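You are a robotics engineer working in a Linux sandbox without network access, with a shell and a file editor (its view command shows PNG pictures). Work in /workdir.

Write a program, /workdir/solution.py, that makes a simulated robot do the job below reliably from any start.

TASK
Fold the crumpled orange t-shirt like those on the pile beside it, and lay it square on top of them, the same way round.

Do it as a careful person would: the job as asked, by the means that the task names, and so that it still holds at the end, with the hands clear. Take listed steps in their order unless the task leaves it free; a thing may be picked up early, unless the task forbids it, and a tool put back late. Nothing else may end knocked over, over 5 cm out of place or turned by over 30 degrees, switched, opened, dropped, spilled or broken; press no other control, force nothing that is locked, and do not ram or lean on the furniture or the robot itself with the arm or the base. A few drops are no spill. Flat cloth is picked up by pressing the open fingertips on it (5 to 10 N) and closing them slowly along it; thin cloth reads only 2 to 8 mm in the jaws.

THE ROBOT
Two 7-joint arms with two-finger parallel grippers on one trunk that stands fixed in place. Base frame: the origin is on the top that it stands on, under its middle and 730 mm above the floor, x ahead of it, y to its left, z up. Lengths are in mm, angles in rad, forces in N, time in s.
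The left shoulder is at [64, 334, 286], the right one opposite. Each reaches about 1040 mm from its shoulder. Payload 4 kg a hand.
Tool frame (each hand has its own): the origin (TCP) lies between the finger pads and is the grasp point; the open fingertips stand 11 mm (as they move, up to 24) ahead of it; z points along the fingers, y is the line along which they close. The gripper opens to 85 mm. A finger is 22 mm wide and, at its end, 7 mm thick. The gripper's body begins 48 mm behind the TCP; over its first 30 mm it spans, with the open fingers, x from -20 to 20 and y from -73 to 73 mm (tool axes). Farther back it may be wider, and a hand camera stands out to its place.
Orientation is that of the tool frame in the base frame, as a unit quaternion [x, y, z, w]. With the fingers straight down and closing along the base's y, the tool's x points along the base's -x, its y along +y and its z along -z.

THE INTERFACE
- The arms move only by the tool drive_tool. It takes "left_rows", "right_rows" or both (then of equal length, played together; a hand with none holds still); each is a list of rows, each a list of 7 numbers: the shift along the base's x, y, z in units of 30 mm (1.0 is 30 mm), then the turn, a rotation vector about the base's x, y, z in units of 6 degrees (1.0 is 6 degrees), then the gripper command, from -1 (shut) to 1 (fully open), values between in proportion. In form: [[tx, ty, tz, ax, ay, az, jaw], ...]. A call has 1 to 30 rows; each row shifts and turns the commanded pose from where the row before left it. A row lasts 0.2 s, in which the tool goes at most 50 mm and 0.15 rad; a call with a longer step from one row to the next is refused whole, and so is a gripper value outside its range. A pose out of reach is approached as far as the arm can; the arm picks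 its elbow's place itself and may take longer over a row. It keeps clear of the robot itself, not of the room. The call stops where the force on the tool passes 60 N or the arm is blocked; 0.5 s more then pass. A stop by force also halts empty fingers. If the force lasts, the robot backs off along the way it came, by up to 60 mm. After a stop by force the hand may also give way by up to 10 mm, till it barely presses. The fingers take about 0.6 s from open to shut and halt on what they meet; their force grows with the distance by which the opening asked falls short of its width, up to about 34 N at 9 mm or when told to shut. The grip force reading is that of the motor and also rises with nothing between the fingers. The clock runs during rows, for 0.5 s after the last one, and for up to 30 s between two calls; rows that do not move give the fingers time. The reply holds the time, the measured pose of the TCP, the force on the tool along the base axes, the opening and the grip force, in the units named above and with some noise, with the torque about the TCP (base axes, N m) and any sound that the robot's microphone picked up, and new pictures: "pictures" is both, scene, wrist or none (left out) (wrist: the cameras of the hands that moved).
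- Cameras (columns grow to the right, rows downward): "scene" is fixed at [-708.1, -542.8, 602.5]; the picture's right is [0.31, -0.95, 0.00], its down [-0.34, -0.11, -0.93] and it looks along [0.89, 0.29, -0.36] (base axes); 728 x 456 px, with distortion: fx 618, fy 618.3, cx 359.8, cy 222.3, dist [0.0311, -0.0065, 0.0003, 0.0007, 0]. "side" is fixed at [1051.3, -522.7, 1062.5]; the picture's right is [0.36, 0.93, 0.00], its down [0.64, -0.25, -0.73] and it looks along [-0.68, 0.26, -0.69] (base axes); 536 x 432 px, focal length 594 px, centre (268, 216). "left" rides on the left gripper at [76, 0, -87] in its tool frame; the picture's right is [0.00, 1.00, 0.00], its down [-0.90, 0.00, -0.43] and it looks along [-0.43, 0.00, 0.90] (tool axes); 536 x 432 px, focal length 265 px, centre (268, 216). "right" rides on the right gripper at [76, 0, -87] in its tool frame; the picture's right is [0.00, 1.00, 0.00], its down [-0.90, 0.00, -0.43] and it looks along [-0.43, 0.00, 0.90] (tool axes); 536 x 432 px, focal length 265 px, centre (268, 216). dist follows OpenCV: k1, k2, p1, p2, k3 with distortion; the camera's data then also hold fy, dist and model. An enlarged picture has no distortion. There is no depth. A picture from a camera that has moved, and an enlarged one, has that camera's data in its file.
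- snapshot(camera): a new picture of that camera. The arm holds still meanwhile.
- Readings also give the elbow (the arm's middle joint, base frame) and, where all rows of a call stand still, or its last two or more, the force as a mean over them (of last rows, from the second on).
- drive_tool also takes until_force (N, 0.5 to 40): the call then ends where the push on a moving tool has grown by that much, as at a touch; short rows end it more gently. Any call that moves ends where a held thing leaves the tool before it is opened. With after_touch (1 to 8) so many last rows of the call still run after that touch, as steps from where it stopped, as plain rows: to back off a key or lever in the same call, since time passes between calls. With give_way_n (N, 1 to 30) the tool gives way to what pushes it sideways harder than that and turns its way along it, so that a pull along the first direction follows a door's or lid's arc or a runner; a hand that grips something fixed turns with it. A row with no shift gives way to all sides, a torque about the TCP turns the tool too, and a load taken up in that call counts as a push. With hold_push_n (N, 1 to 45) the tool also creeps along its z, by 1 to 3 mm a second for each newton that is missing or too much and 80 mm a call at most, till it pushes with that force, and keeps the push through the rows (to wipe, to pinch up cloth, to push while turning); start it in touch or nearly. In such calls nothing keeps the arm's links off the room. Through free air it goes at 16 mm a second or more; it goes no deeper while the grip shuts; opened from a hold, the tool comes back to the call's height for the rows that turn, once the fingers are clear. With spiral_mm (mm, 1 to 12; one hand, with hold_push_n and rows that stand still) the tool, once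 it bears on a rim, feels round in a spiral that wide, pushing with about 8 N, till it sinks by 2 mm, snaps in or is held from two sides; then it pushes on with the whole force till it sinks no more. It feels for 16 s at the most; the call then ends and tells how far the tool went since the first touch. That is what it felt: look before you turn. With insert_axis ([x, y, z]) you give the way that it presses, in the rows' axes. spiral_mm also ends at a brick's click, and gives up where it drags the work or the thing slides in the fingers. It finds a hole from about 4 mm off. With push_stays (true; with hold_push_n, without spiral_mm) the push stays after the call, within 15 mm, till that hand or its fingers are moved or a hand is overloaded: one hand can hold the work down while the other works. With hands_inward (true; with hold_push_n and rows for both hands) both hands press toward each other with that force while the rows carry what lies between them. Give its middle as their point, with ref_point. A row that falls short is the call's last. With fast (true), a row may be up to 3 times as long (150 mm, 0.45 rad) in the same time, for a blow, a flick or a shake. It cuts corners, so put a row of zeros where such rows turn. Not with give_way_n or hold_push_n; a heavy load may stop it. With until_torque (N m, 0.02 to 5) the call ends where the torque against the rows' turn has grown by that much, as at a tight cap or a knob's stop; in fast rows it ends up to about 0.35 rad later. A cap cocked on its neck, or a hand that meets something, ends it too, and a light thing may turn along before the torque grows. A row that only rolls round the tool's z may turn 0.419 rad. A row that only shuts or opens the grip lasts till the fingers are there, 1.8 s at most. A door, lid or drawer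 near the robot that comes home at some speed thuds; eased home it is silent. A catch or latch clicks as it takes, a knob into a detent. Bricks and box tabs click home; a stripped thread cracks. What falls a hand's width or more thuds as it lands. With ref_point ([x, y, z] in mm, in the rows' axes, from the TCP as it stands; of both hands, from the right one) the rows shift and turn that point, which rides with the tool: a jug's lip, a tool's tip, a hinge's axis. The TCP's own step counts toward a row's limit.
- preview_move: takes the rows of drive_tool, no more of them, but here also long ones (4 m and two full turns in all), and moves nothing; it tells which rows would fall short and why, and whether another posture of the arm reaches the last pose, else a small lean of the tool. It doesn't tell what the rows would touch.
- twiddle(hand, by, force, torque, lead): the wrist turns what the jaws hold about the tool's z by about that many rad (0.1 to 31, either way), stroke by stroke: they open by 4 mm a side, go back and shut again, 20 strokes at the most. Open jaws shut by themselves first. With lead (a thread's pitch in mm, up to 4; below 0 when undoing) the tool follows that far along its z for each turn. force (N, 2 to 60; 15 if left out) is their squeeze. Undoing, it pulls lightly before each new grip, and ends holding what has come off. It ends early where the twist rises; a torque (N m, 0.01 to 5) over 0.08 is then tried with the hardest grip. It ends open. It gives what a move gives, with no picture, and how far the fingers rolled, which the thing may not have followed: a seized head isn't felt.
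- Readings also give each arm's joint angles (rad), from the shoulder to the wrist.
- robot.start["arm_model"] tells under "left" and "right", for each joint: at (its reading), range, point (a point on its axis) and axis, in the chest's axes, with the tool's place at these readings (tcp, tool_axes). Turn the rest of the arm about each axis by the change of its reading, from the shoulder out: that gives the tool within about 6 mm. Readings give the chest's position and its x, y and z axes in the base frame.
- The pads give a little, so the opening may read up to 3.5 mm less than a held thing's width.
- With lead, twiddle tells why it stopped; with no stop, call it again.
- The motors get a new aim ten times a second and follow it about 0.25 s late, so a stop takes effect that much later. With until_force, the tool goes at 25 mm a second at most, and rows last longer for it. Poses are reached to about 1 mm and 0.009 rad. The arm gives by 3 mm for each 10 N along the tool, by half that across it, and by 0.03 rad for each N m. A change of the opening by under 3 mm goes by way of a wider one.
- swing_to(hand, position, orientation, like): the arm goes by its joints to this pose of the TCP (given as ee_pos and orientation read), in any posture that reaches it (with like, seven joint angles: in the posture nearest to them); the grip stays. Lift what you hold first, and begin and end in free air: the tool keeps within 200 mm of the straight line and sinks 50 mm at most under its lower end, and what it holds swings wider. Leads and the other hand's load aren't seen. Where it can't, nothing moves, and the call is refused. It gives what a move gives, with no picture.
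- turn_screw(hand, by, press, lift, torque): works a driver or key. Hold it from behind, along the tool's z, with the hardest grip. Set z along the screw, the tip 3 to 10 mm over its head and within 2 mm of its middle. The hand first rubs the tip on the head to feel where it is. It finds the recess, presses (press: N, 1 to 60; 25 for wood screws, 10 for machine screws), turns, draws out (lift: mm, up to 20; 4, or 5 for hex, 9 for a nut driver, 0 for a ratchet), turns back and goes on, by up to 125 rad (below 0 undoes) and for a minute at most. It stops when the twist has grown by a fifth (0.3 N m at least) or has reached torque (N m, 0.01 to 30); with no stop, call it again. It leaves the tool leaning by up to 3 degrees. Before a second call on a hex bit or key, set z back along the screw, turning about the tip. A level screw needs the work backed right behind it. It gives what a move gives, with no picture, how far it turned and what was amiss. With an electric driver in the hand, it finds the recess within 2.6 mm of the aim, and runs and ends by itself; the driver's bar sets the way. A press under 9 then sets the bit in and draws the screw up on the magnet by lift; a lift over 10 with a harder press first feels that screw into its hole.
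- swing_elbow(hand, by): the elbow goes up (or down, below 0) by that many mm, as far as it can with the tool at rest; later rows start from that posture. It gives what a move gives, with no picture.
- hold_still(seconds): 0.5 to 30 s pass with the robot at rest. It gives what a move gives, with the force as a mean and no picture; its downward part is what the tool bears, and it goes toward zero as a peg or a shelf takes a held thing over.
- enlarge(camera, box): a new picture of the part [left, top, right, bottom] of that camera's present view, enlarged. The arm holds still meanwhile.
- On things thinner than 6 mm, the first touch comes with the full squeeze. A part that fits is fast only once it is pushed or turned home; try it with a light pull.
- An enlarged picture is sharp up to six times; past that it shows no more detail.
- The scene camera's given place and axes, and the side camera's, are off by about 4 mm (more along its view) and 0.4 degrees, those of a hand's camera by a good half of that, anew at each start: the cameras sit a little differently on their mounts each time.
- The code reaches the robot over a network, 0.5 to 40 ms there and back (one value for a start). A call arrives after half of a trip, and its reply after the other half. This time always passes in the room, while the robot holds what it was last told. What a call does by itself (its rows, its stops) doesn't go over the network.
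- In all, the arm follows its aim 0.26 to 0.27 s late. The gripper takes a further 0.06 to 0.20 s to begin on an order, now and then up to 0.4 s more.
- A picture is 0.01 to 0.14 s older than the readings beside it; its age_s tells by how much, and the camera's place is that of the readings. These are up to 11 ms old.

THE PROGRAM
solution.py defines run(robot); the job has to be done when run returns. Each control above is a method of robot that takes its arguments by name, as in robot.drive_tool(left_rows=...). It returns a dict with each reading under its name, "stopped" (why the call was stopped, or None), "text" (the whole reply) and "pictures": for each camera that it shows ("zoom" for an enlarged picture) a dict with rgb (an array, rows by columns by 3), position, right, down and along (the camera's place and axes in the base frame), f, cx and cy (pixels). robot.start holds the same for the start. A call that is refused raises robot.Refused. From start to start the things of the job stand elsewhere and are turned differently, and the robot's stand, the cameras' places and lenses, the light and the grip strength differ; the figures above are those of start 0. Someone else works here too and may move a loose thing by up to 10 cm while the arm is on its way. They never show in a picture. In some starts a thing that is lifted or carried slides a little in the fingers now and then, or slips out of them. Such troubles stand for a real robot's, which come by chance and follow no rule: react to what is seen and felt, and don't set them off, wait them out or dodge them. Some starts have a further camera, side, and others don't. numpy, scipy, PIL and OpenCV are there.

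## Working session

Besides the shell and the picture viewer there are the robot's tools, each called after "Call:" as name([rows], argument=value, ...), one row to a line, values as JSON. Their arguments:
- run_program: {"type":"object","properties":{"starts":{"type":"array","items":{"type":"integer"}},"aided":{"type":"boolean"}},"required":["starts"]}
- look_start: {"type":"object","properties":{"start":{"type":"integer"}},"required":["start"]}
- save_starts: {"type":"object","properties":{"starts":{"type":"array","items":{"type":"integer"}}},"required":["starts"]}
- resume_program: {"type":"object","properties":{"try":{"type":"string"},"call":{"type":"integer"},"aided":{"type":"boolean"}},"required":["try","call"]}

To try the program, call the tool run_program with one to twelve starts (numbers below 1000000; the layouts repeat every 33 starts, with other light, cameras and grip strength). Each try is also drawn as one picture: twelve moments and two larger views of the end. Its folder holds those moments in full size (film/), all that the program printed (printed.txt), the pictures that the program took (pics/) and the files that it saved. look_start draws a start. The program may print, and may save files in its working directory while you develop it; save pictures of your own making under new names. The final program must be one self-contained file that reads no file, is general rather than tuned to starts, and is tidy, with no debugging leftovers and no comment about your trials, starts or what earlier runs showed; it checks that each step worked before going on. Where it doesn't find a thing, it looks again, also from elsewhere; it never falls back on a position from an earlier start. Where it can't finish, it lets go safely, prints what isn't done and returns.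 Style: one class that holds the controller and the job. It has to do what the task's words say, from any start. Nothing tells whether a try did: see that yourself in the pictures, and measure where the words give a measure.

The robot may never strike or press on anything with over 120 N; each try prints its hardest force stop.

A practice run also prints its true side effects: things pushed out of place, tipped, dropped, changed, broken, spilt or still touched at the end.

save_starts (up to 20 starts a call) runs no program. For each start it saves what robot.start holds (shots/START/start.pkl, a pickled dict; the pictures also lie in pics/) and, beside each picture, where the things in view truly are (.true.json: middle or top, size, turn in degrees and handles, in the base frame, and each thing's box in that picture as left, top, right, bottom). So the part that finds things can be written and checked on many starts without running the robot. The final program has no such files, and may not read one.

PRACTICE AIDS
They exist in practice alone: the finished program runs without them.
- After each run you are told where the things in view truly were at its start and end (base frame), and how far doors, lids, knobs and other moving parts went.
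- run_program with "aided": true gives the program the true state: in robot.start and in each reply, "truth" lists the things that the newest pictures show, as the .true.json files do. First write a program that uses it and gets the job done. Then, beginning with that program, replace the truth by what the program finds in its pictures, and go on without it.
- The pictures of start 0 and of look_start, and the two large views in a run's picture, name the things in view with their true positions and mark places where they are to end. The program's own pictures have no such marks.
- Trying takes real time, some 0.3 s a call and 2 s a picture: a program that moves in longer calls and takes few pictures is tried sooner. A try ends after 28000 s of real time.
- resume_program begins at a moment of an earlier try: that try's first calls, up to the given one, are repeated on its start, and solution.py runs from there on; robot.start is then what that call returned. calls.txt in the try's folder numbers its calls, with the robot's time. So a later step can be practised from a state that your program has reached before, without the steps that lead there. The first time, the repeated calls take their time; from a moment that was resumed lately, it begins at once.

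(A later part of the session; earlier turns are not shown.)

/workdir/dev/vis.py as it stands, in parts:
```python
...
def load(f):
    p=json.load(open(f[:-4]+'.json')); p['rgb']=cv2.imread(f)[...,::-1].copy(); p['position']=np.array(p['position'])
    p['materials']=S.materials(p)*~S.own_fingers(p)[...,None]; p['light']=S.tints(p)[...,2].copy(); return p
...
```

```bash
cd /workdir; grep -v "^     [lr] " runs/017_start27/log.txt | cut -c1-260 | tail -80; echo; echo ------; grep -v "^     [lr] " runs/017_start0/log.txt | cut -c1-260 | tail -70
```

```text
SHOT hang spread 21
  pile band 0.011 0.91 [0. 0.]
#22 [1130 t=77.3 cpu 0.1] drive_tool n=11 {}
     TRUTH {'centre': [227.0, -204.0, 16.0], 'corners': [[105.0, -454.0, 71.0], [434.0, -330.0, 6.0], [310.0, -9.0, 22.0], [105.0, 45.0, 81.0]], 'top_z': 88.0, 'own_corners': [[286.0, -273.0, 2.0], [115.0, -448.0, 42.0], [430.0, -317.0, 1.0], [105.0, 40.0, 79.
#23 [1147 t=79.1 cpu 0.0] drive_tool n=5 {}
     TRUTH {'centre': [226.0, -204.0, 9.0], 'corners': [[124.0, -466.0, 3.0], [434.0, -330.0, 6.0], [312.0, -9.0, 19.0], [76.0, 57.0, 4.0]], 'top_z': 44.0, 'own_corners': [[286.0, -273.0, 2.0], [140.0, -460.0, 2.0], [430.0, -317.0, 1.0], [85.0, 58.0, 6.0]], 'l
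#24 [1153 t=82.1 cpu 0.3] drive_tool n=8 {'pictures': 'wrist', 'fast': True}
     TRUTH {'centre': [226.0, -204.0, 9.0], 'corners': [[124.0, -466.0, 3.0], [434.0, -330.0, 6.0], [312.0, -9.0, 19.0], [76.0, 57.0, 4.0]], 'top_z': 44.0, 'own_corners': [[286.0, -273.0, 2.0], [140.0, -460.0, 2.0], [430.0, -317.0, 1.0], [85.0, 58.0, 6.0]], 'l
#25 [1159 t=88.5 cpu 0.0] swing_to n=0 {}
     TRUTH {'centre': [226.0, -204.0, 9.0], 'corners': [[124.0, -466.0, 3.0], [434.0, -330.0, 6.0], [312.0, -9.0, 19.0], [76.0, 57.0, 4.0]], 'top_z': 44.0, 'own_corners': [[286.0, -273.0, 2.0], [140.0, -460.0, 2.0], [430.0, -317.0, 1.0], [85.0, 58.0, 6.0]], 'l
SHOT after spread 25
  > find_print (array([ 277.76, -138.07,    0.77]), np.float32(0.57382417))
  extents [[-84.0, 77.0], [-142.0, 104.0], [-246.0, 75.0], [-323.0, 77.0], [-193.0, 72.0]] widths [[-133.0, 171.0], [-235.0, 215.0], [-249.0, 221.0], [-172.0, 158.0]] abcdn [[103.0, -88.0], [135.0, -323.0], [234.0, -15.0], [-275.0, -2.0], [-13.0, 90.0]]
  > find_print (array([ 277.76, -138.07,    0.77]), np.float32(0.57382417))
  > fit_outline (array([ 278.04, -134.22,    0.74]), np.float64(0.767110235205009))
STAGE halve [array([ 278.04, -134.22,    0.74])]
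    option ['left', 'right'] [[414.5, -199.3, -2.4], [225.9, 7.7, 0.7]] -> [[367.1, -146.3, -1.2], [106.7, -234.7, 1.9]] 1733 225 6.0 [0, 37]
    option ['left', 'right'] [[414.5, -199.3, 0.7], [225.9, 7.7, 0.7]] -> [[367.1, -146.3, 1.9], [106.7, -234.7, 1.9]] 2209 374 6.0 [0, 37]
    option ['right', 'left'] [[414.5, -199.3, 0.7], [225.9, 7.7, 0.7]] -> [[274.5, -65.7, 0.1], [236.6, 206.7, 0.1]] 70 68 15.0 [0, 63]
#26 [1167 t=93.9 cpu 1.1] drive_tool n=15 {'fast': True}
     TRUTH {'centre': [226.0, -204.0, 9.0], 'corners': [[124.0, -466.0, 3.0], [434.0, -330.0, 6.0], [312.0, -9.0, 19.0], [76.0, 57.0, 4.0]], 'top_z': 44.0, 'own_corners': [[286.0, -273.0, 2.0], [140.0, -460.0, 2.0], [430.0, -317.0, 1.0], [85.0, 58.0, 6.0]], 'l
#27 [1173 t=99.7 cpu 0.0] drive_tool n=15 {'pictures': 'wrist', 'fast': True}
     TRUTH {'centre': [226.0, -204.0, 9.0], 'corners': [[124.0, -466.0, 3.0], [434.0, -330.0, 6.0], [312.0, -9.0, 19.0], [76.0, 57.0, 4.0]], 'top_z': 44.0, 'own_corners': [[286.0, -273.0, 2.0], [140.0, -460.0, 2.0], [430.0, -317.0, 1.0], [85.0, 58.0, 6.0]], 'l
SHOT hover halve 27
#28 [1207 t=102.9 cpu 0.0] drive_tool n=13 {}
     TRUTH {'centre': [227.0, -202.0, 9.0], 'corners': [[101.0, -443.0, 2.0], [436.0, -317.0, 11.0], [304.0, -11.0, 20.0], [96.0, 67.0, 4.0]], 'top_z': 44.0, 'own_corners': [[287.0, -273.0, 2.0], [141.0, -460.0, 2.0], [434.0, -306.0, 3.0], [105.0, 66.0, 6.0]],
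#29 [1230 t=104.3 cpu 0.0] drive_tool n=4 {}
     TRUTH {'centre': [229.0, -200.0, 19.0], 'corners': [[105.0, -443.0, 2.0], [441.0, -299.0, 5.0], [305.0, -9.0, 46.0], [114.0, 67.0, 4.0]], 'top_z': 66.0, 'own_corners': [[287.0, -273.0, 2.0], [143.0, -458.0, 2.0], [435.0, -288.0, 1.0], [124.0, 65.0, 5.0]],
  drape ['left', 'right'] [[367.1, -146.3, -1.2], [106.7, -234.7, 1.9]] least margin 6.0 at (np.int64(0), np.int64(37)) lean 0.72
#30 [1380 t=108.2 cpu 0.0] drive_tool n=13 {'pictures': 'wrist', 'fast': True}
     TRUTH {'centre': [190.0, -73.0, 266.0], 'corners': [[14.0, -148.0, 309.0], [351.0, -91.0, 29.0], [372.0, 12.0, 332.0], [13.0, -100.0, 302.0]], 'top_z': 448.0, 'own_corners': [[51.0, -123.0, 14.0], [348.0, -82.0, 29.0], [359.0, 14.0, 338.0], [24.0, -98.0, 
SHOT hang halve 30
  pile band 0.047 0.95 [0. 0.]
#31 [1579 t=113.8 cpu 0.1] drive_tool n=18 {}
     TRUTH {'centre': [279.0, -344.0, 61.0], 'corners': [[122.0, -459.0, 38.0], [490.0, -335.0, 77.0], [397.0, -132.0, 2.0], [62.0, -216.0, 14.0]], 'top_z': 189.0, 'own_corners': [[72.0, -212.0, 9.0], [390.0, -130.0, 8.0], [475.0, -324.0, 83.0], [139.0, -403.0
#32 [1629 t=115.4 cpu 0.0] drive_tool n=11 {}
     ! right hand out of reach, approached as far as the arm can: row 5 (row 5: the arm would meet the robot's body; short by 12.0 mm and 0.07 rad)
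     TRUTH {'centre': [264.0, -310.0, 38.0], 'corners': [[124.0, -441.0, 6.0], [449.0, -332.0, 18.0], [397.0, -132.0, 2.0], [62.0, -216.0, 14.0]], 'top_z': 146.0, 'own_corners': [[71.0, -212.0, 9.0], [390.0, -131.0, 8.0], [431.0, -245.0, 17.0], [131.0, -380.0,
TROUBLE an arm fell short of its aim
SHOT trouble 32
#33 snapshot {'camera': 'scene'}
     TRUTH {'centre': [264.0, -311.0, 38.0], 'corners': [[124.0, -441.0, 5.0], [449.0, -332.0, 18.0], [397.0, -132.0, 2.0], [62.0, -216.0, 14.0]], 'top_z': 146.0, 'own_corners': [[71.0, -212.0, 9.0], [390.0, -131.0, 8.0], [431.0, -245.0, 17.0], [131.0, -380.0,
#34 snapshot {'camera': 'side'}
     TRUTH {'centre': [264.0, -311.0, 38.0], 'corners': [[124.0, -441.0, 5.0], [449.0, -332.0, 18.0], [397.0, -132.0, 2.0], [62.0, -216.0, 14.0]], 'top_z': 146.0, 'own_corners': [[71.0, -212.0, 9.0], [390.0, -131.0, 8.0], [431.0, -245.0, 17.0], [131.0, -380.0,
#35 [1674 t=116.5 cpu 0.0] hold_still n=0 {}
     TRUTH {'centre': [264.0, -310.0, 38.0], 'corners': [[124.0, -441.0, 6.0], [449.0, -332.0, 18.0], [397.0, -132.0, 2.0], [62.0, -216.0, 14.0]], 'top_z': 146.0, 'own_corners': [[71.0, -212.0, 9.0], [390.0, -131.0, 8.0], [431.0, -245.0, 17.0], [131.0, -380.0,
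#36 [1790 t=121.1 cpu 0.1] drive_tool n=16 {'fast': True}
     TRUTH {'centre': [274.0, -303.0, 20.0], 'corners': [[122.0, -429.0, 20.0], [457.0, -346.0, 24.0], [397.0, -131.0, 2.0], [64.0, -216.0, 16.0]], 'top_z': 128.0, 'own_corners': [[72.0, -213.0, 10.0], [390.0, -130.0, 8.0], [433.0, -244.0, 18.0], [127.0, -378.
#37 [1833 t=125.0 cpu 0.0] swing_to n=0 {}
     TRUTH {'centre': [274.0, -303.0, 20.0], 'corners': [[122.0, -429.0, 20.0], [457.0, -346.0, 24.0], [397.0, -131.0, 2.0], [64.0, -216.0, 16.0]], 'top_z': 128.0, 'own_corners': [[72.0, -213.0, 10.0], [390.0, -130.0, 8.0], [433.0, -244.0, 18.0], [127.0, -378.
STAGE spread ['left']
#38 [1873 t=128.3 cpu 0.0] drive_tool n=11 {'fast': True}
     TRUTH {'centre': [204.0, -138.0, 339.0], 'corners': [[132.0, -216.0, 406.0], [280.0, -169.0, 230.0], [313.0, -98.0, 194.0], [140.0, -91.0, 144.0]], 'top_z': 603.0, 'own_corners': [[162.0, -153.0, 69.0], [305.0, -91.0, 194.0], [143.0, -149.0, 503.0], [199.
#39 [1901 t=131.2 cpu 0.0] drive_tool n=11 {}
     TRUTH {'centre': [212.0, 131.0, 105.0], 'corners': [[134.0, -25.0, 12.0], [180.0, -74.0, 4.0], [273.0, 191.0, 76.0], [160.0, 215.0, 233.0]], 'top_z': 338.0, 'own_corners': [[180.0, -74.0, 4.0], [270.0, 148.0, 3.0], [160.0, 197.0, 243.0], [192.0, 18.0, 19.
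#40 [1925 t=133.8 cpu 0.0] drive_tool n=10 {'pictures': 'wrist', 'fast': True}
     TRUTH {'centre': [211.0, 154.0, 83.0], 'corners': [[144.0, -46.0, 6.0], [174.0, -71.0, 5.0], [258.0, 243.0, 166.0], [162.0, 268.0, 194.0]], 'top_z': 296.0, 'own_corners': [[174.0, -71.0, 5.0], [270.0, 147.0, 2.0], [162.0, 249.0, 203.0], [192.0, 23.0, 22.0
#41 [1936 t=135.1 cpu 0.0] swing_elbow n=0 {}
     ! left hand out of reach, approached as far as the arm can: row 1
     TRUTH {'centre': [211.0, 154.0, 83.0], 'corners': [[144.0, -46.0, 6.0], [174.0, -71.0, 5.0], [258.0, 243.0, 166.0], [162.0, 267.0, 193.0]], 'top_z': 296.0, 'own_corners': [[174.0, -71.0, 5.0], [270.0, 147.0, 2.0], [162.0, 249.0, 203.0], [192.0, 23.0, 22.0
SHOT trail 41
  > find_print (array([199.23, -37.43,   0.  ]), 0.0)
  > tip_hold (array([171.88, -37.93]), np.float64(-1.5754641816117851))
#42 [1967 t=138.5 cpu 0.1] drive_tool n=12 {'pictures': 'wrist', 'fast': True}
     TRUTH {'centre': [211.0, 154.0, 83.0], 'corners': [[144.0, -46.0, 6.0], [174.0, -71.0, 5.0], [258.0, 243.0, 166.0], [162.0, 267.0, 194.0]], 'top_z': 296.0, 'own_corners': [[174.0, -71.0, 5.0], [270.0, 147.0, 2.0], [162.0, 249.0, 203.0], [192.0, 23.0, 22.0
SHOT hover spread 42
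#43 [1999 t=141.7 cpu 0.0] drive_tool n=13 {}
     TRUTH {'centre': [211.0, 154.0, 83.0], 'corners': [[164.0, -69.0, 9.0], [169.0, -66.0, 2.0], [253.0, 250.0, 174.0], [162.0, 267.0, 193.0]], 'top_z': 296.0, 'own_corners': [[164.0, -69.0, 9.0], [270.0, 147.0, 2.0], [162.0, 249.0, 203.0], [191.0, 23.0, 28.0
#44 [2018 t=143.1 cpu 0.0] drive_tool n=4 {}
     TRUTH {'centre': [212.0, 153.0, 86.0], 'corners': [[164.0, -71.0, 58.0], [297.0, 97.0, 15.0], [245.0, 257.0, 166.0], [162.0, 267.0, 193.0]], 'top_z': 296.0, 'own_corners': [[164.0, -71.0, 58.0], [270.0, 147.0, 3.0], [162.0, 249.0, 203.0], [193.0, 26.0, 57
    option ['right', 'left'] [[171.9, -37.9, -1.6], [224.1, 231.4, 0.7]] -> [[117.7, -435.3, -1.5], [106.1, 28.3, -1.5]] 149 105 7.0 [34, 35]
  drape ['right', 'left'] [[117.7, -435.3, -1.5], [106.1, 28.3, -1.5]] least margin 7.0 at (np.int64(34), np.int64(35)) lean 0.43
#45 [2081 t=146.6 cpu 0.1] drive_tool n=11 {'pictures': 'wrist', 'fast': True}
     TRUTH {'centre': [423.0, -173.0, 265.0], 'corners': [[419.0, -463.0, 386.0], [427.0, -456.0, 386.0], [438.0, 63.0, 270.0], [403.0, 45.0, 375.0]], 'top_z': 395.0, 'own_corners': [[419.0, -463.0, 386.0], [429.0, -280.0, 104.0], [428.0, 65.0, 280.0], [441.0,
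SHOT hang spread 45
  pile band 0.033 0.91 [0. 0.]
#46 [2129 t=150.3 cpu 0.1] drive_tool n=11 {}
     TRUTH {'centre': [187.0, -178.0, 17.0], 'corners': [[105.0, -460.0, 72.0], [344.0, -284.0, 2.0], [167.0, 57.0, 9.0], [97.0, 38.0, 70.0]], 'top_z': 96.0, 'own_corners': [[105.0, -460.0, 72.0], [334.0, -288.0, 2.0], [154.0, 56.0, 1.0], [386.0, -223.0, 2.0]]
#47 [2146 t=152.1 cpu 0.0] drive_tool n=5 {}
     TRUTH {'centre': [185.0, -177.0, 9.0], 'corners': [[83.0, -467.0, 11.0], [344.0, -284.0, 2.0], [165.0, 58.0, 10.0], [71.0, 44.0, 15.0]], 'top_z': 42.0, 'own_corners': [[92.0, -468.0, 4.0], [334.0, -288.0, 2.0], [154.0, 56.0, 1.0], [386.0, -223.0, 2.0]], '

------
     TRUTH {'centre': [219.0, -173.0, 12.0], 'corners': [[76.0, -410.0, 14.0], [392.0, -316.0, -8.0], [383.0, -99.0, 18.0], [82.0, 84.0, 13.0]], 'top_z': 61.0, 'own_corners': [[277.0, -246.0, 2.0], [97.0, -412.0, 7.0], [380.0, -299.0, 6.0], [89.0, 81.0, 12.0]]
#28 snapshot {'camera': 'side'}
     TRUTH {'centre': [219.0, -173.0, 12.0], 'corners': [[76.0, -410.0, 14.0], [392.0, -316.0, -8.0], [383.0, -99.0, 18.0], [82.0, 84.0, 13.0]], 'top_z': 61.0, 'own_corners': [[277.0, -246.0, 2.0], [97.0, -412.0, 7.0], [380.0, -299.0, 6.0], [89.0, 81.0, 12.0]]
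#29 [1732 t=87.5 cpu 0.0] hold_still n=0 {}
     TRUTH {'centre': [219.0, -173.0, 12.0], 'corners': [[76.0, -410.0, 14.0], [392.0, -316.0, -8.0], [383.0, -99.0, 18.0], [82.0, 84.0, 13.0]], 'top_z': 61.0, 'own_corners': [[277.0, -246.0, 2.0], [97.0, -412.0, 7.0], [380.0, -299.0, 6.0], [89.0, 81.0, 12.0]]
#30 [1750 t=89.8 cpu 0.0] drive_tool n=7 {}
     TRUTH {'centre': [219.0, -173.0, 12.0], 'corners': [[76.0, -410.0, 14.0], [392.0, -316.0, -8.0], [383.0, -99.0, 18.0], [82.0, 84.0, 13.0]], 'top_z': 61.0, 'own_corners': [[277.0, -246.0, 2.0], [97.0, -413.0, 7.0], [380.0, -299.0, 6.0], [89.0, 81.0, 12.0]]
#31 [1782 t=94.2 cpu 0.0] drive_tool n=13 {'fast': True}
     TRUTH {'centre': [219.0, -173.0, 12.0], 'corners': [[76.0, -410.0, 14.0], [392.0, -316.0, -8.0], [383.0, -99.0, 18.0], [82.0, 84.0, 13.0]], 'top_z': 61.0, 'own_corners': [[277.0, -246.0, 2.0], [97.0, -412.0, 7.0], [380.0, -299.0, 6.0], [89.0, 81.0, 12.0]]
#32 [1814 t=98.4 cpu 0.0] swing_to n=0 {}
     TRUTH {'centre': [219.0, -173.0, 12.0], 'corners': [[76.0, -410.0, 14.0], [392.0, -316.0, -8.0], [383.0, -99.0, 18.0], [82.0, 84.0, 13.0]], 'top_z': 61.0, 'own_corners': [[277.0, -246.0, 2.0], [97.0, -412.0, 7.0], [380.0, -299.0, 6.0], [89.0, 81.0, 12.0]]
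#33 [1840 t=101.5 cpu 0.0] drive_tool n=9 {'pictures': 'wrist', 'fast': True}
     TRUTH {'centre': [219.0, -173.0, 12.0], 'corners': [[76.0, -410.0, 14.0], [392.0, -316.0, -8.0], [383.0, -99.0, 18.0], [82.0, 84.0, 13.0]], 'top_z': 61.0, 'own_corners': [[277.0, -246.0, 2.0], [97.0, -412.0, 7.0], [380.0, -299.0, 6.0], [89.0, 81.0, 12.0]]
SHOT after pick_up 33
  > find_print (array([ 295.97, -125.44,    0.53]), np.float32(0.4201648))
  extents [[-115.0, 40.0], [-160.0, 34.0], [-239.0, 59.0], [-276.0, 77.0], [-332.0, 52.0]] widths [[-207.0, 149.0], [-259.0, 201.0], [-188.0, 195.0], [0.0, 124.0]] abcdn [[94.0, -78.0], [145.0, -317.0], [192.0, -16.0], [-283.0, -73.0], [-47.0, 59.0]]
  > find_print (array([ 295.97, -125.44,    0.53]), np.float32(0.4201648))
  > fit_outline (array([ 255.01, -108.52,    0.74]), np.float64(0.6025629248521852))
STAGE pick_up []
  > fit_outline (array([251.74, -99.89,   0.75]), np.float64(0.7696970226773566))
  > fit_outline (array([ 305.73, -145.55,    0.61]), np.float64(0.46145553272227574))
  > tip_hold (array([ 393.39, -266.5 ]), np.float64(-0.36345243337311794))
#34 [1877 t=105.7 cpu 0.2] drive_tool n=11 {'pictures': 'wrist', 'fast': True}
     TRUTH {'centre': [219.0, -173.0, 12.0], 'corners': [[76.0, -410.0, 14.0], [392.0, -316.0, -8.0], [383.0, -99.0, 18.0], [82.0, 84.0, 13.0]], 'top_z': 61.0, 'own_corners': [[277.0, -246.0, 2.0], [97.0, -412.0, 7.0], [380.0, -299.0, 6.0], [89.0, 81.0, 12.0]]
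SHOT hover pick_up 34
#35 [1912 t=108.9 cpu 0.0] drive_tool n=13 {}
     TRUTH {'centre': [221.0, -174.0, 11.0], 'corners': [[79.0, -410.0, 9.0], [407.0, -305.0, -3.0], [267.0, 12.0, 18.0], [86.0, 86.0, 11.0]], 'top_z': 58.0, 'own_corners': [[277.0, -247.0, 2.0], [101.0, -414.0, 5.0], [387.0, -286.0, 1.0], [96.0, 86.0, 4.0]], 
#36 [1931 t=110.4 cpu 0.0] drive_tool n=4 {}
     TRUTH {'centre': [223.0, -174.0, 15.0], 'corners': [[92.0, -414.0, 2.0], [410.0, -290.0, 27.0], [273.0, 8.0, 17.0], [93.0, 91.0, 4.0]], 'top_z': 72.0, 'own_corners': [[277.0, -247.0, 2.0], [115.0, -416.0, 3.0], [394.0, -269.0, 31.0], [102.0, 88.0, 4.0]], 
STAGE spread ['left']
#37 [1997 t=115.6 cpu 0.0] drive_tool n=20 {'fast': True}
     TRUTH {'centre': [195.0, -174.0, 331.0], 'corners': [[107.0, -225.0, 245.0], [170.0, -267.0, 328.0], [270.0, -124.0, 163.0], [152.0, -106.0, 180.0]], 'top_z': 607.0, 'own_corners': [[167.0, -153.0, 77.0], [111.0, -195.0, 239.0], [170.0, -196.0, 577.0], [2
#38 [2028 t=118.6 cpu 0.1] drive_tool n=11 {}
     TRUTH {'centre': [196.0, 103.0, 105.0], 'corners': [[188.0, -49.0, 31.0], [284.0, 7.0, 4.0], [228.0, 163.0, 186.0], [131.0, 175.0, 66.0]], 'top_z': 343.0, 'own_corners': [[159.0, 21.0, 2.0], [149.0, 154.0, 2.0], [178.0, 141.0, 309.0], [278.0, 9.0, 10.0]],
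#39 [2056 t=122.0 cpu 0.0] drive_tool n=10 {'pictures': 'wrist', 'fast': True}
     TRUTH {'centre': [194.0, 124.0, 84.0], 'corners': [[180.0, -45.0, 33.0], [284.0, 7.0, 4.0], [217.0, 215.0, 261.0], [125.0, 193.0, 40.0]], 'top_z': 301.0, 'own_corners': [[159.0, 22.0, 2.0], [148.0, 152.0, 2.0], [177.0, 195.0, 267.0], [277.0, 8.0, 9.0]], '
SHOT trail 39
  > find_print (array([181.24, -73.05,   0.  ]), 0.0)
  > tip_hold (array([185.93, -14.37]), np.float64(-1.797530757980133))
#40 [2092 t=126.2 cpu 0.1] drive_tool n=13 {'pictures': 'wrist', 'fast': True}
     TRUTH {'centre': [194.0, 124.0, 84.0], 'corners': [[180.0, -45.0, 33.0], [284.0, 7.0, 4.0], [217.0, 215.0, 261.0], [125.0, 193.0, 39.0]], 'top_z': 301.0, 'own_corners': [[159.0, 22.0, 2.0], [148.0, 152.0, 2.0], [177.0, 195.0, 267.0], [277.0, 8.0, 9.0]], '
SHOT hover spread 40
#41 [2124 t=129.3 cpu 0.0] drive_tool n=13 {}
     TRUTH {'centre': [194.0, 123.0, 83.0], 'corners': [[178.0, -39.0, 8.0], [284.0, 7.0, 4.0], [217.0, 215.0, 261.0], [122.0, 187.0, 55.0]], 'top_z': 301.0, 'own_corners': [[173.0, 22.0, 1.0], [148.0, 152.0, 2.0], [177.0, 195.0, 267.0], [277.0, 8.0, 10.0]], '
#42 [2140 t=130.8 cpu 0.0] drive_tool n=4 {}
     TRUTH {'centre': [196.0, 123.0, 87.0], 'corners': [[176.0, -38.0, 53.0], [282.0, 2.0, 6.0], [217.0, 215.0, 261.0], [123.0, 188.0, 54.0]], 'top_z': 301.0, 'own_corners': [[165.0, 4.0, 2.0], [149.0, 151.0, 2.0], [177.0, 195.0, 267.0], [273.0, 3.0, 10.0]], '
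    option ['right', 'left'] [[185.9, -14.4, -1.8], [190.0, 196.8, 0.7]] -> [[88.5, -379.1, -1.6], [102.9, 31.4, -1.6]] 362 300 -9.0 [34, 17]
  drape ['right', 'left'] [[88.5, -379.1, -1.6], [102.9, 31.4, -1.6]] least margin -9.0 at (np.int64(34), np.int64(17)) lean 0.73
#43 [2174 t=134.8 cpu 0.0] drive_tool n=12 {'pictures': 'wrist', 'fast': True}
     TRUTH {'centre': [407.0, -223.0, 298.0], 'corners': [[393.0, -417.0, 380.0], [457.0, -378.0, 214.0], [426.0, 45.0, 353.0], [410.0, 39.0, 379.0]], 'top_z': 399.0, 'own_corners': [[409.0, -410.0, 313.0], [380.0, -234.0, 109.0], [407.0, 26.0, 357.0], [453.0,
#44 [2180 t=135.9 cpu 0.0] swing_elbow n=0 {}
     ! right hand out of reach, approached as far as the arm can: row 1
     TRUTH {'centre': [408.0, -223.0, 298.0], 'corners': [[393.0, -417.0, 381.0], [460.0, -377.0, 216.0], [426.0, 45.0, 353.0], [410.0, 39.0, 379.0]], 'top_z': 400.0, 'own_corners': [[409.0, -410.0, 314.0], [388.0, -234.0, 109.0], [407.0, 26.0, 357.0], [457.0,
SHOT hang spread 44
  pile band 0.023 0.98 [0. 0.]
#45 [2197 t=138.7 cpu 0.0] drive_tool n=13 {}
     ! right hand out of reach, approached as far as the arm can: row 11 (row 11: the arm would meet the robot's body; short by 19.0 mm and 0.087 rad)
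     TRUTH {'centre': [159.0, -209.0, 45.0], 'corners': [[118.0, -398.0, 119.0], [264.0, -365.0, 6.0], [147.0, 55.0, 79.0], [129.0, 49.0, 102.0]], 'top_z': 136.0, 'own_corners': [[133.0, -375.0, 48.0], [281.0, -232.0, 2.0], [128.0, 36.0, 81.0], [254.0, -369.0,
TROUBLE an arm fell short of its aim
SHOT trouble 45
#46 snapshot {'camera': 'scene'}
     TRUTH {'centre': [159.0, -209.0, 45.0], 'corners': [[118.0, -398.0, 119.0], [264.0, -365.0, 6.0], [147.0, 55.0, 79.0], [129.0, 49.0, 103.0]], 'top_z': 136.0, 'own_corners': [[133.0, -375.0, 48.0], [281.0, -232.0, 2.0], [128.0, 36.0, 81.0], [254.0, -369.0,
#47 snapshot {'camera': 'side'}
     TRUTH {'centre': [159.0, -209.0, 45.0], 'corners': [[118.0, -398.0, 119.0], [264.0, -365.0, 7.0], [147.0, 55.0, 79.0], [129.0, 49.0, 103.0]], 'top_z': 136.0, 'own_corners': [[133.0, -375.0, 48.0], [281.0, -232.0, 2.0], [128.0, 36.0, 81.0], [254.0, -369.0,
#48 [2206 t=139.8 cpu 0.0] hold_still n=0 {}
     TRUTH {'centre': [159.0, -209.0, 45.0], 'corners': [[118.0, -398.0, 119.0], [264.0, -365.0, 7.0], [147.0, 55.0, 78.0], [129.0, 49.0, 102.0]], 'top_z': 136.0, 'own_corners': [[133.0, -375.0, 48.0], [281.0, -232.0, 2.0], [128.0, 36.0, 80.0], [254.0, -369.0,
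#49 [2230 t=143.8 cpu 0.0] drive_tool n=13 {'fast': True}
     TRUTH {'centre': [157.0, -203.0, 26.0], 'corners': [[116.0, -404.0, 5.0], [262.0, -359.0, 18.0], [148.0, 55.0, 79.0], [129.0, 49.0, 102.0]], 'top_z': 115.0, 'own_corners': [[113.0, -394.0, 2.0], [281.0, -232.0, 2.0], [129.0, 36.0, 80.0], [250.0, -363.0, 2
#50 [2272 t=150.2 cpu 0.0] swing_to n=0 {}
     TRUTH {'centre': [157.0, -203.0, 26.0], 'corners': [[116.0, -404.0, 5.0], [262.0, -359.0, 18.0], [148.0, 55.0, 79.0], [129.0, 49.0, 102.0]], 'top_z': 115.0, 'own_corners': [[113.0, -394.0, 2.0], [281.0, -232.0, 2.0], [129.0, 36.0, 80.0], [250.0, -363.0, 2
```

```bash
cd /workdir; for s in 21 20 15 29 14; do echo == $s; grep -B8 -m1 "END print" runs/017_start$s/log.txt | grep -E "TRUTH|END" | tail -2; grep -m1 "^pile" runs/017_start$s/log.txt; done; ls runs/017_start21; cat runs/017_start21/printed.txt; ls runs/017_start21/* | head -50
```

```text
== 21
     TRUTH {'centre': [307.0, 250.0, 77.0], 'corners': [[195.0, 145.0, 70.0], [415.0, 160.0, 68.0], [393.0, 329.0, 63.0], [202.0, 353.0, 66.0]], 'top_z': 115.0, 'own_corners': [[191.0, 198.0, 73.0], [219.0, 233.0, 64.0], [289.0, 213.0, 63.0], [276.0, 306.0, 76.0]], 'lies_open': 0.26, 'neck': [192.0, 243.0, 69.0]}
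  END print [-21.  20.] 0.03 out 6.0 abcdn [[-49.0, 113.0], [-14.0, 85.0], [-34.0, 15.0], [59.0, 28.0], [-4.0, 112.0]]
pile [304.   247.11   3.14] 47.7 {'name': 'folded orange t-shirt', 'centre': [303.0, 248.0, 52.0], 'size': [215.0, 244.0, 21.0], 'yaw': 90.0, 'tilt': 0, 'foot_top_z': [41.0, 62.0]}
== 20
     TRUTH {'centre': [405.0, 252.0, 76.0], 'corners': [[276.0, 142.0, 71.0], [502.0, 145.0, 80.0], [499.0, 356.0, 66.0], [301.0, 356.0, 74.0]], 'top_z': 117.0, 'own_corners': [[279.0, 154.0, 66.0], [327.0, 238.0, 64.0], [396.0, 222.0, 64.0], [370.0, 291.0, 81.0]], 'lies_open': 0.27, 'neck': [292.0, 246.0, 68.0]}
  END print [-19.  18.] 0.02 out 18.0 abcdn [[-90.0, 126.0], [-6.0, 78.0], [-22.0, 9.0], [47.0, 35.0], [2.0, 113.0]]
pile [405.04 244.43  -3.14] 62.2 {'name': 'folded orange t-shirt', 'centre': [403.0, 247.0, 52.0], 'size': [215.0, 244.0, 21.0], 'yaw': 90.0, 'tilt': 0, 'foot_top_z': [41.0, 62.0]}
== 15
     TRUTH {'centre': [755.0, -317.0, 73.0], 'corners': [[602.0, -312.0, 80.0], [754.0, -464.0, 78.0], [906.0, -312.0, 50.0], [756.0, -162.0, 51.0]], 'top_z': 107.0, 'own_corners': [[634.0, -285.0, 64.0], [723.0, -227.0, 64.0], [738.0, -280.0, 67.0], [751.0, -340.0, 76.0]], 'lies_open': 0.31, 'neck': [655.0, -252.0, 67.0]}
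  END print [-3. 19.] 0.15 out 19.0 abcdn [[-53.0, 100.0], [51.0, 79.0], [25.0, 31.0], [-8.0, -21.0], [-15.0, 109.0]]
pile [ 742.07 -319.21    2.35] 65.7 {'name': 'folded orange t-shirt', 'centre': [743.0, -322.0, 52.0], 'size': [215.0, 244.0, 21.0], 'yaw': 45.0, 'tilt': 0, 'foot_top_z': [41.0, 62.0]}
== 29
     TRUTH {'centre': [694.0, -193.0, 76.0], 'corners': [[701.0, -336.0, 81.0], [835.0, -202.0, 76.0], [714.0, -46.0, 73.0], [536.0, -155.0, 74.0]], 'top_z': 104.0, 'own_corners': [[568.0, -133.0, 71.0], [622.0, -122.0, 71.0], [669.0, -177.0, 63.0], [715.0, -153.0, 82.0]], 'lies_open': 0.28, 'neck': [615.0, -133.0, 72.0]}
  END print [  1. -22.] 0.03 out 21.0 abcdn [[-38.0, 108.0], [8.0, 77.0], [2.0, 5.0], [52.0, -11.0], [-5.0, 74.0]]
pile [ 671.04 -182.11    2.36] 54.1 {'name': 'folded orange t-shirt', 'centre': [672.0, -181.0, 52.0], 'size': [215.0, 244.0, 21.0], 'yaw': 45.0, 'tilt': 0, 'foot_top_z': [41.0, 62.0]}
== 14
     TRUTH {'centre': [411.0, 247.0, 75.0], 'corners': [[301.0, 148.0, 73.0], [524.0, 147.0, 77.0], [498.0, 339.0, 93.0], [295.0, 352.0, 69.0]], 'top_z': 114.0, 'own_corners': [[309.0, 221.0, 64.0], [301.0, 259.0, 64.0], [381.0, 203.0, 63.0], [383.0, 291.0, 76.0]], 'lies_open': 0.27, 'neck': [291.0, 245.0, 67.0]}
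  END print [ 5. 18.] 0.04 out 3.0 abcdn [[-24.0, 95.0], [14.0, 103.0], [-41.0, 23.0], [47.0, 22.0], [-0.0, 113.0]]
pile [404.15 243.97   3.13] 54.4 {'name': 'folded orange t-shirt', 'centre': [403.0, 247.0, 52.0], 'size': [215.0, 244.0, 21.0], 'yaw': 90.0, 'tilt': 0, 'foot_top_z': [41.0, 62.0]}
calls.txt
film
film.png
log.txt
pics
printed.txt
solution.py
Going on from a new look: the fingers do not get hold of the cloth
['pick_up', 'spread', 'halve', 'lay_on_pile', 'lay_on_pile']
runs/017_start21/calls.txt
runs/017_start21/film.png
runs/017_start21/log.txt
runs/017_start21/printed.txt
runs/017_start21/solution.py

runs/017_start21/film:
00_0s.png
01_15s.png
02_35s.png
03_46s.png
04_66s.png
05_80s.png
06_104s.png
07_114s.png
08_138s.png
09_149s.png
10_175s.png
11_175s.png

runs/017_start21/pics:
000_left.json
000_left.png
000_right.json
000_right.png
000_scene.json
000_scene.png
000_side.json
000_side.png
005_left.json
005_left.png
005_right.json
005_right.png
006_left.json
006_left.png
006_right.json
006_right.png
010_left.json
010_left.png
010_right.json
010_right.png
011_left.json
011_left.png
011_right.json
011_right.png
013_left.json
013_left.png
013_right.json
013_right.png
016_left.json
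```

```bash
cd /workdir; cat start0/pics/000_scene.true.json 2>/dev/null | head -80; ls shots/0 shots/0/pics; cat shots/0/pics/*scene*.true.json | head -150 | tr -d '\n ' | cut -c1-3000; echo; cat dev/sc.py
```

```text
shots/0:
pics
start.pkl

shots/0/pics:
000_left.json
000_left.png
000_left.true.json
000_right.json
000_right.png
000_right.true.json
000_scene.json
000_scene.png
000_scene.true.json
000_side.json
000_side.png
000_side.true.json
{"time_s":0.0,"things":[{"name":"orangejuniorcrewt-shirt","centre":[151.0,-155.0,26.0],"corners":[[112.0,-269.0,3.0],[280.0,-232.0,8.0],[197.0,-35.0,6.0],[39.0,-83.0,30.0]],"top_z":80.0,"own_corners":[[165.0,-97.0,6.0],[187.0,-146.0,2.0],[118.0,-144.0,1.0],[270.0,-240.0,7.0]],"lies_open":0.2,"neck":[159.0,-210.0,2.0],"box":[232,298,352,381]},{"name":"foldedoranget-shirt","centre":[425.0,-4.0,52.0],"size":[215.0,244.0,21.0],"yaw":45.0,"tilt":0,"foot_top_z":[41.0,62.0],"box":[225,229,346,284]},{"name":"foldedoranget-shirt","centre":[424.0,-5.0,31.0],"size":[215.0,244.0,21.0],"yaw":46.0,"tilt":0,"foot_top_z":[19.0,43.0],"box":[229,259,349,293]},{"name":"foldedoranget-shirt","centre":[427.0,3.0,10.0],"size":[215.0,244.0,21.0],"yaw":44.0,"tilt":0,"foot_top_z":[-2.0,22.0],"box":[227,264,345,301]}]}

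# sc.py RUNGLOB tags cols scale [reach]: top views centred on the shirt's true middle
import sys; sys.path.insert(0,'dev')
from st import *
tiles=[]; sc=float(sys.argv[4]); R=float(sys.argv[5]) if len(sys.argv)>5 else 260
for run in [r for g in sys.argv[1].split(',') for r in natural(g)]:
    S=stages(run)
    for tag in sys.argv[2].split(','):
        if tag not in S: continue
        f,tr=S[tag]; cx,cy=tr['centre'][:2]; x0,y0=cx+R,cy+R
        a=top(f,x0=x0,x1=cx-R,y0=y0,y1=cy-R,sc=sc,z=75 if tag.startswith('after lay') else 6)
        for n,p in zip('abcdn',tr['own_corners']+[tr['neck']]):
            q=(int((y0-p[1])/sc),int((x0-p[0])/sc)); cv2.circle(a,q,2,(0,255,255),-1); cv2.putText(a,n,(q[0]+3,q[1]-3),0,.45,(0,255,255),1)
        cv2.putText(a,run[9:]+' '+tag,(4,16),0,.5,(0,255,0),1); tiles.append(a)
sheet(tiles,int(sys.argv[3]))
```

View /workdir/runs/017_start16/film.png

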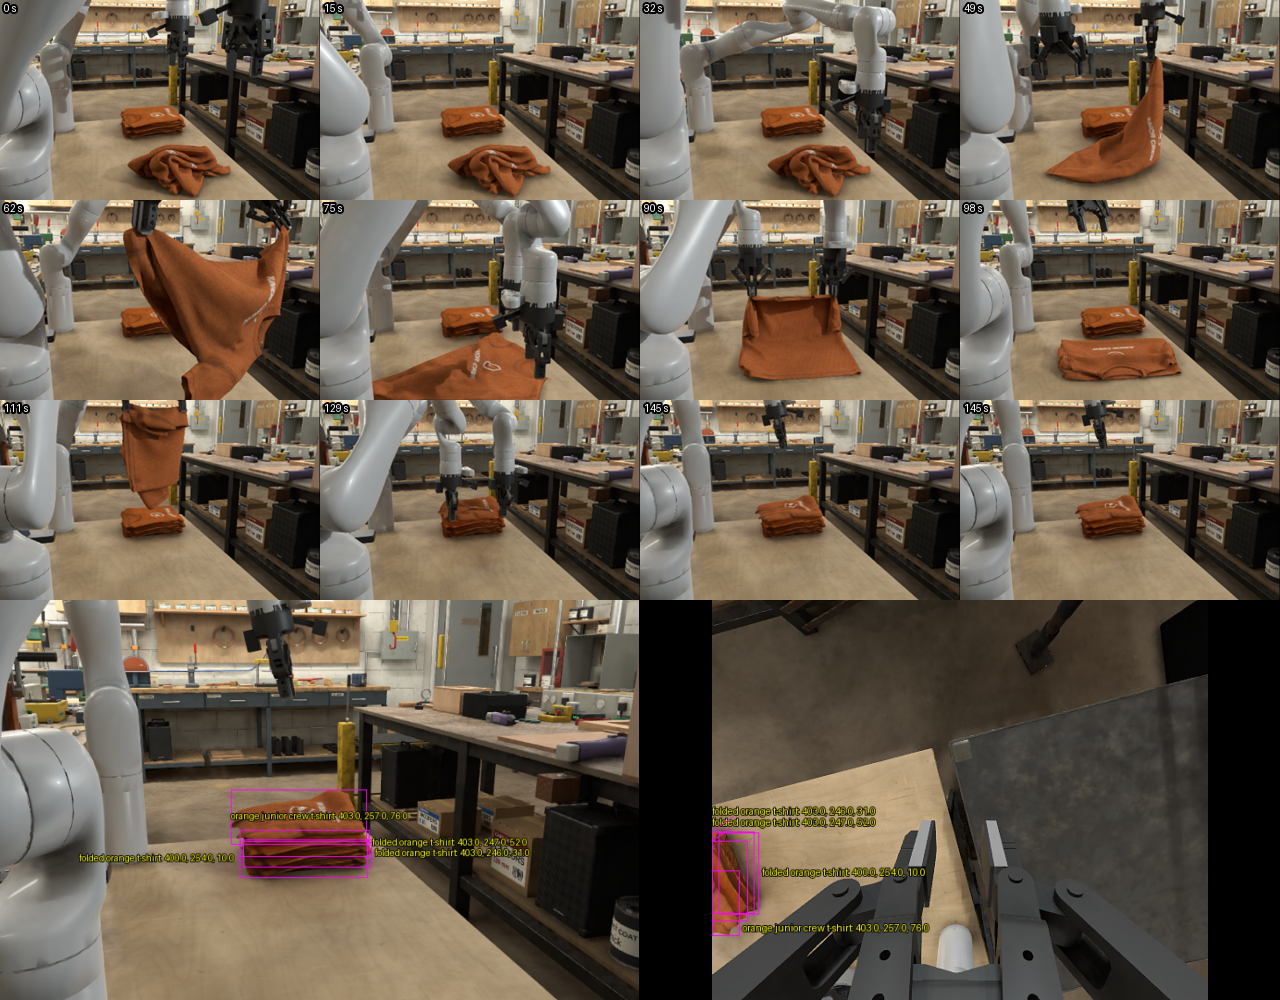

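```bash
cd /workdir; grep -h "^pile" runs/01[3-7]_*/log.txt | awk '{print}' | sed -E 's/.*\] ([0-9.]+) \{.*/\1/' | sort -n | tr '\n' ' '; echo; grep -l dist shots/*/pics/000_left.json shots/*/pics/000_right.json | wc -l; cat shots/5/pics/000_left.json; for s in 0 1 2 3 4 5 6 7 8; do python3 -c "
import json;print(json.load(open('shots/$s/pics/000_left.json'))['f'] if 'f' in json.load(open('shots/$s/pics/000_left.json')) else json.load(open('shots/$s/pics/000_left.json')))"; done; cat dev/vis.py; cat dev/st.py
```

```text
47.7 50.7 50.7 51.4 53.1 53.1 53.9 54.1 54.4 54.6 54.9 55.3 55.6 55.7 56.0 56.3 56.8 57.1 57.2 57.4 57.5 57.6 57.7 58.2 58.4 58.9 59.1 59.1 60.3 60.3 60.8 61.1 61.7 61.8 62.1 62.2 62.5 62.8 62.9 62.9 63.7 64.1 64.7 64.9 65.1 65.7 68.6 69.2 
0
{"position": [380.0, 58.4, 453.8], "right": [0.0008, 1.0, 0.0015], "down": [0.9029, -0.0013, 0.4297], "along": [0.4297, 0.001, -0.9029], "f": 265.0, "cx": 268.0, "cy": 216.0, "age_s": 0.101}265.0
265.0
265.0
265.0
265.0
265.0
265.0
265.0
265.0
"""vis.py RUNGLOB: replay the perception on every 'after' picture."""
import sys,json,re,importlib.util; sys.path.insert(0,'dev')
from st import *
import mock
spec=importlib.util.spec_from_file_location('S','/workdir/solution.py'); S=importlib.util.module_from_spec(spec); spec.loader.exec_module(S)
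S._LOG[:]=[open('/dev/null','w')]
np.set_printoptions(precision=2,suppress=True,linewidth=200)
def load(f):
    p=json.load(open(f[:-4]+'.json')); p['rgb']=cv2.imread(f)[...,::-1].copy(); p['position']=np.array(p['position'])
    p['materials']=S.materials(p)*~S.own_fingers(p)[...,None]; p['light']=S.tints(p)[...,2].copy(); return p
def folder(s):
    x,y,a=mock.LAY[s%33]; a=np.radians(a); tb=lambda p:(np.asarray(p,float)-(x,y))@mock.R2(a)
    f=S.ShirtFolder.__new__(S.ShirtFolder); f.area=S.grid((300,0),900,5.); T=tb(mock.TABLE)
    m=np.zeros(f.area.shape[:2],np.uint8); cv2.fillPoly(m,[((T-f.area[0,0])/5).round().astype(np.int32)[:,::-1]],1); f.table=S.depth_inside(m>0,5.)
    f.pile=np.array([*tb((0,0)),S.wrap(np.pi-a)]); f.pile_top=62.; return f
def views(globs,want):
    for run in [r for g in globs.split(',') for r in natural(g)]:
        f=folder(int(re.findall(r'start(\d+)',run)[0]))
        for tag,(files,tr) in stages(run).items():
            if want(tag):
                pics=[load(x) for x in files]; c=np.array(tr['centre'][:2])
                f.pictures=[min(pics,key=lambda p:S.length(S.project(p,np.array([*c,0]))-(268,150)))]
                yield run,tag,f,tr,c
if __name__=='__main__':
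  for run,tag,f,tr,c in views(sys.argv[1],lambda t:t.startswith('after') and 'lay' not in t):
    cells,cloth,field,printed=f.shirt_map(c,380)
    fr,sc=S.fit_outline(cells,field,S.SHOULDERS,S.TURNS); out=[]
    for side in (1,-1):
        g,s=S.fit_outline(cells,field,S.side_holds(side,S.SLEEVE),S.TURNS); tip=S.placed(S.SLEEVE[3:4]*(side,1),g)[0]
        d=S.length(np.array(tr['own_corners'])[:,:2]-tip); out.append('%.2f %s%3d'%(s,'abcd'[d.argmin()],d.min()))
    print(run[5:].ljust(12),tag.ljust(16),'sh %.2f print %4d'%(sc,(S.length(cells[printed]-fr[:2])<130).sum()),out)
# st.py RUNGLOB tags cols scale [x0 x1 y0 y1]: top views of the wrist pictures taken before each SHOT tag
import sys,glob,re; sys.path.insert(0,'dev')
import numpy as np,cv2
from sh import top,sheet
def stages(run):
    groups={}
    for f in sorted(glob.glob(run+'/pics/*.png')):
        if '/000_' not in f and ('left' in f or 'right' in f): groups.setdefault(f.split('/')[-1][:3],[]).append(f)
    wr=list(groups.values()); k=-1; res={}; new=False; truth=None
    for l in open(run+'/log.txt'):
        if 'TRUTH {' in l: truth=eval(l[l.index('{'):])
        if l.startswith('#') and ("'camera': 'left'" in l or "'camera': 'right'" in l or 'pictures' in l): k+=1; new=True
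        if l.startswith('SHOT') and new and k<len(wr):
            tag=l[5:].rsplit(' ',1)[0]
            while tag in res: tag+="'"
            res[tag]=(wr[k],truth); new=False
    return res
def natural(g): return sorted(glob.glob(g),key=lambda r:(r[:8],int(re.findall(r'\d+',r)[1])))
if __name__=='__main__':
    tiles=[]
    runs=[r for g in sys.argv[1].split(',') for r in natural(g)]
    x0,x1,y0,y1=map(float,sys.argv[5:9]) if len(sys.argv)>5 else (620,40,200,-440)
    sc=float(sys.argv[4])
    for run in runs:
        S=stages(run)
        for tag in sys.argv[2].split(','):
            if tag not in S: continue
            f,tr=S[tag]
            a=top(f,x0=x0,x1=x1,y0=y0,y1=y1,sc=sc,z=70 if tag.startswith(('end','laid','after lay')) else 6)
            if tr:
                for n,p in zip('abcdn',tr['own_corners']+[tr['neck']]):
                    q=(int((y0-p[1])/sc),int((x0-p[0])/sc)); cv2.circle(a,q,2,(0,255,255),-1); cv2.putText(a,n,(q[0]+3,q[1]-3),0,.45,(0,255,255),1)
            cv2.putText(a,run[9:]+' '+tag,(4,16),0,.55,(0,255,0),1); tiles.append(a)
    sheet(tiles,int(sys.argv[3]))
```

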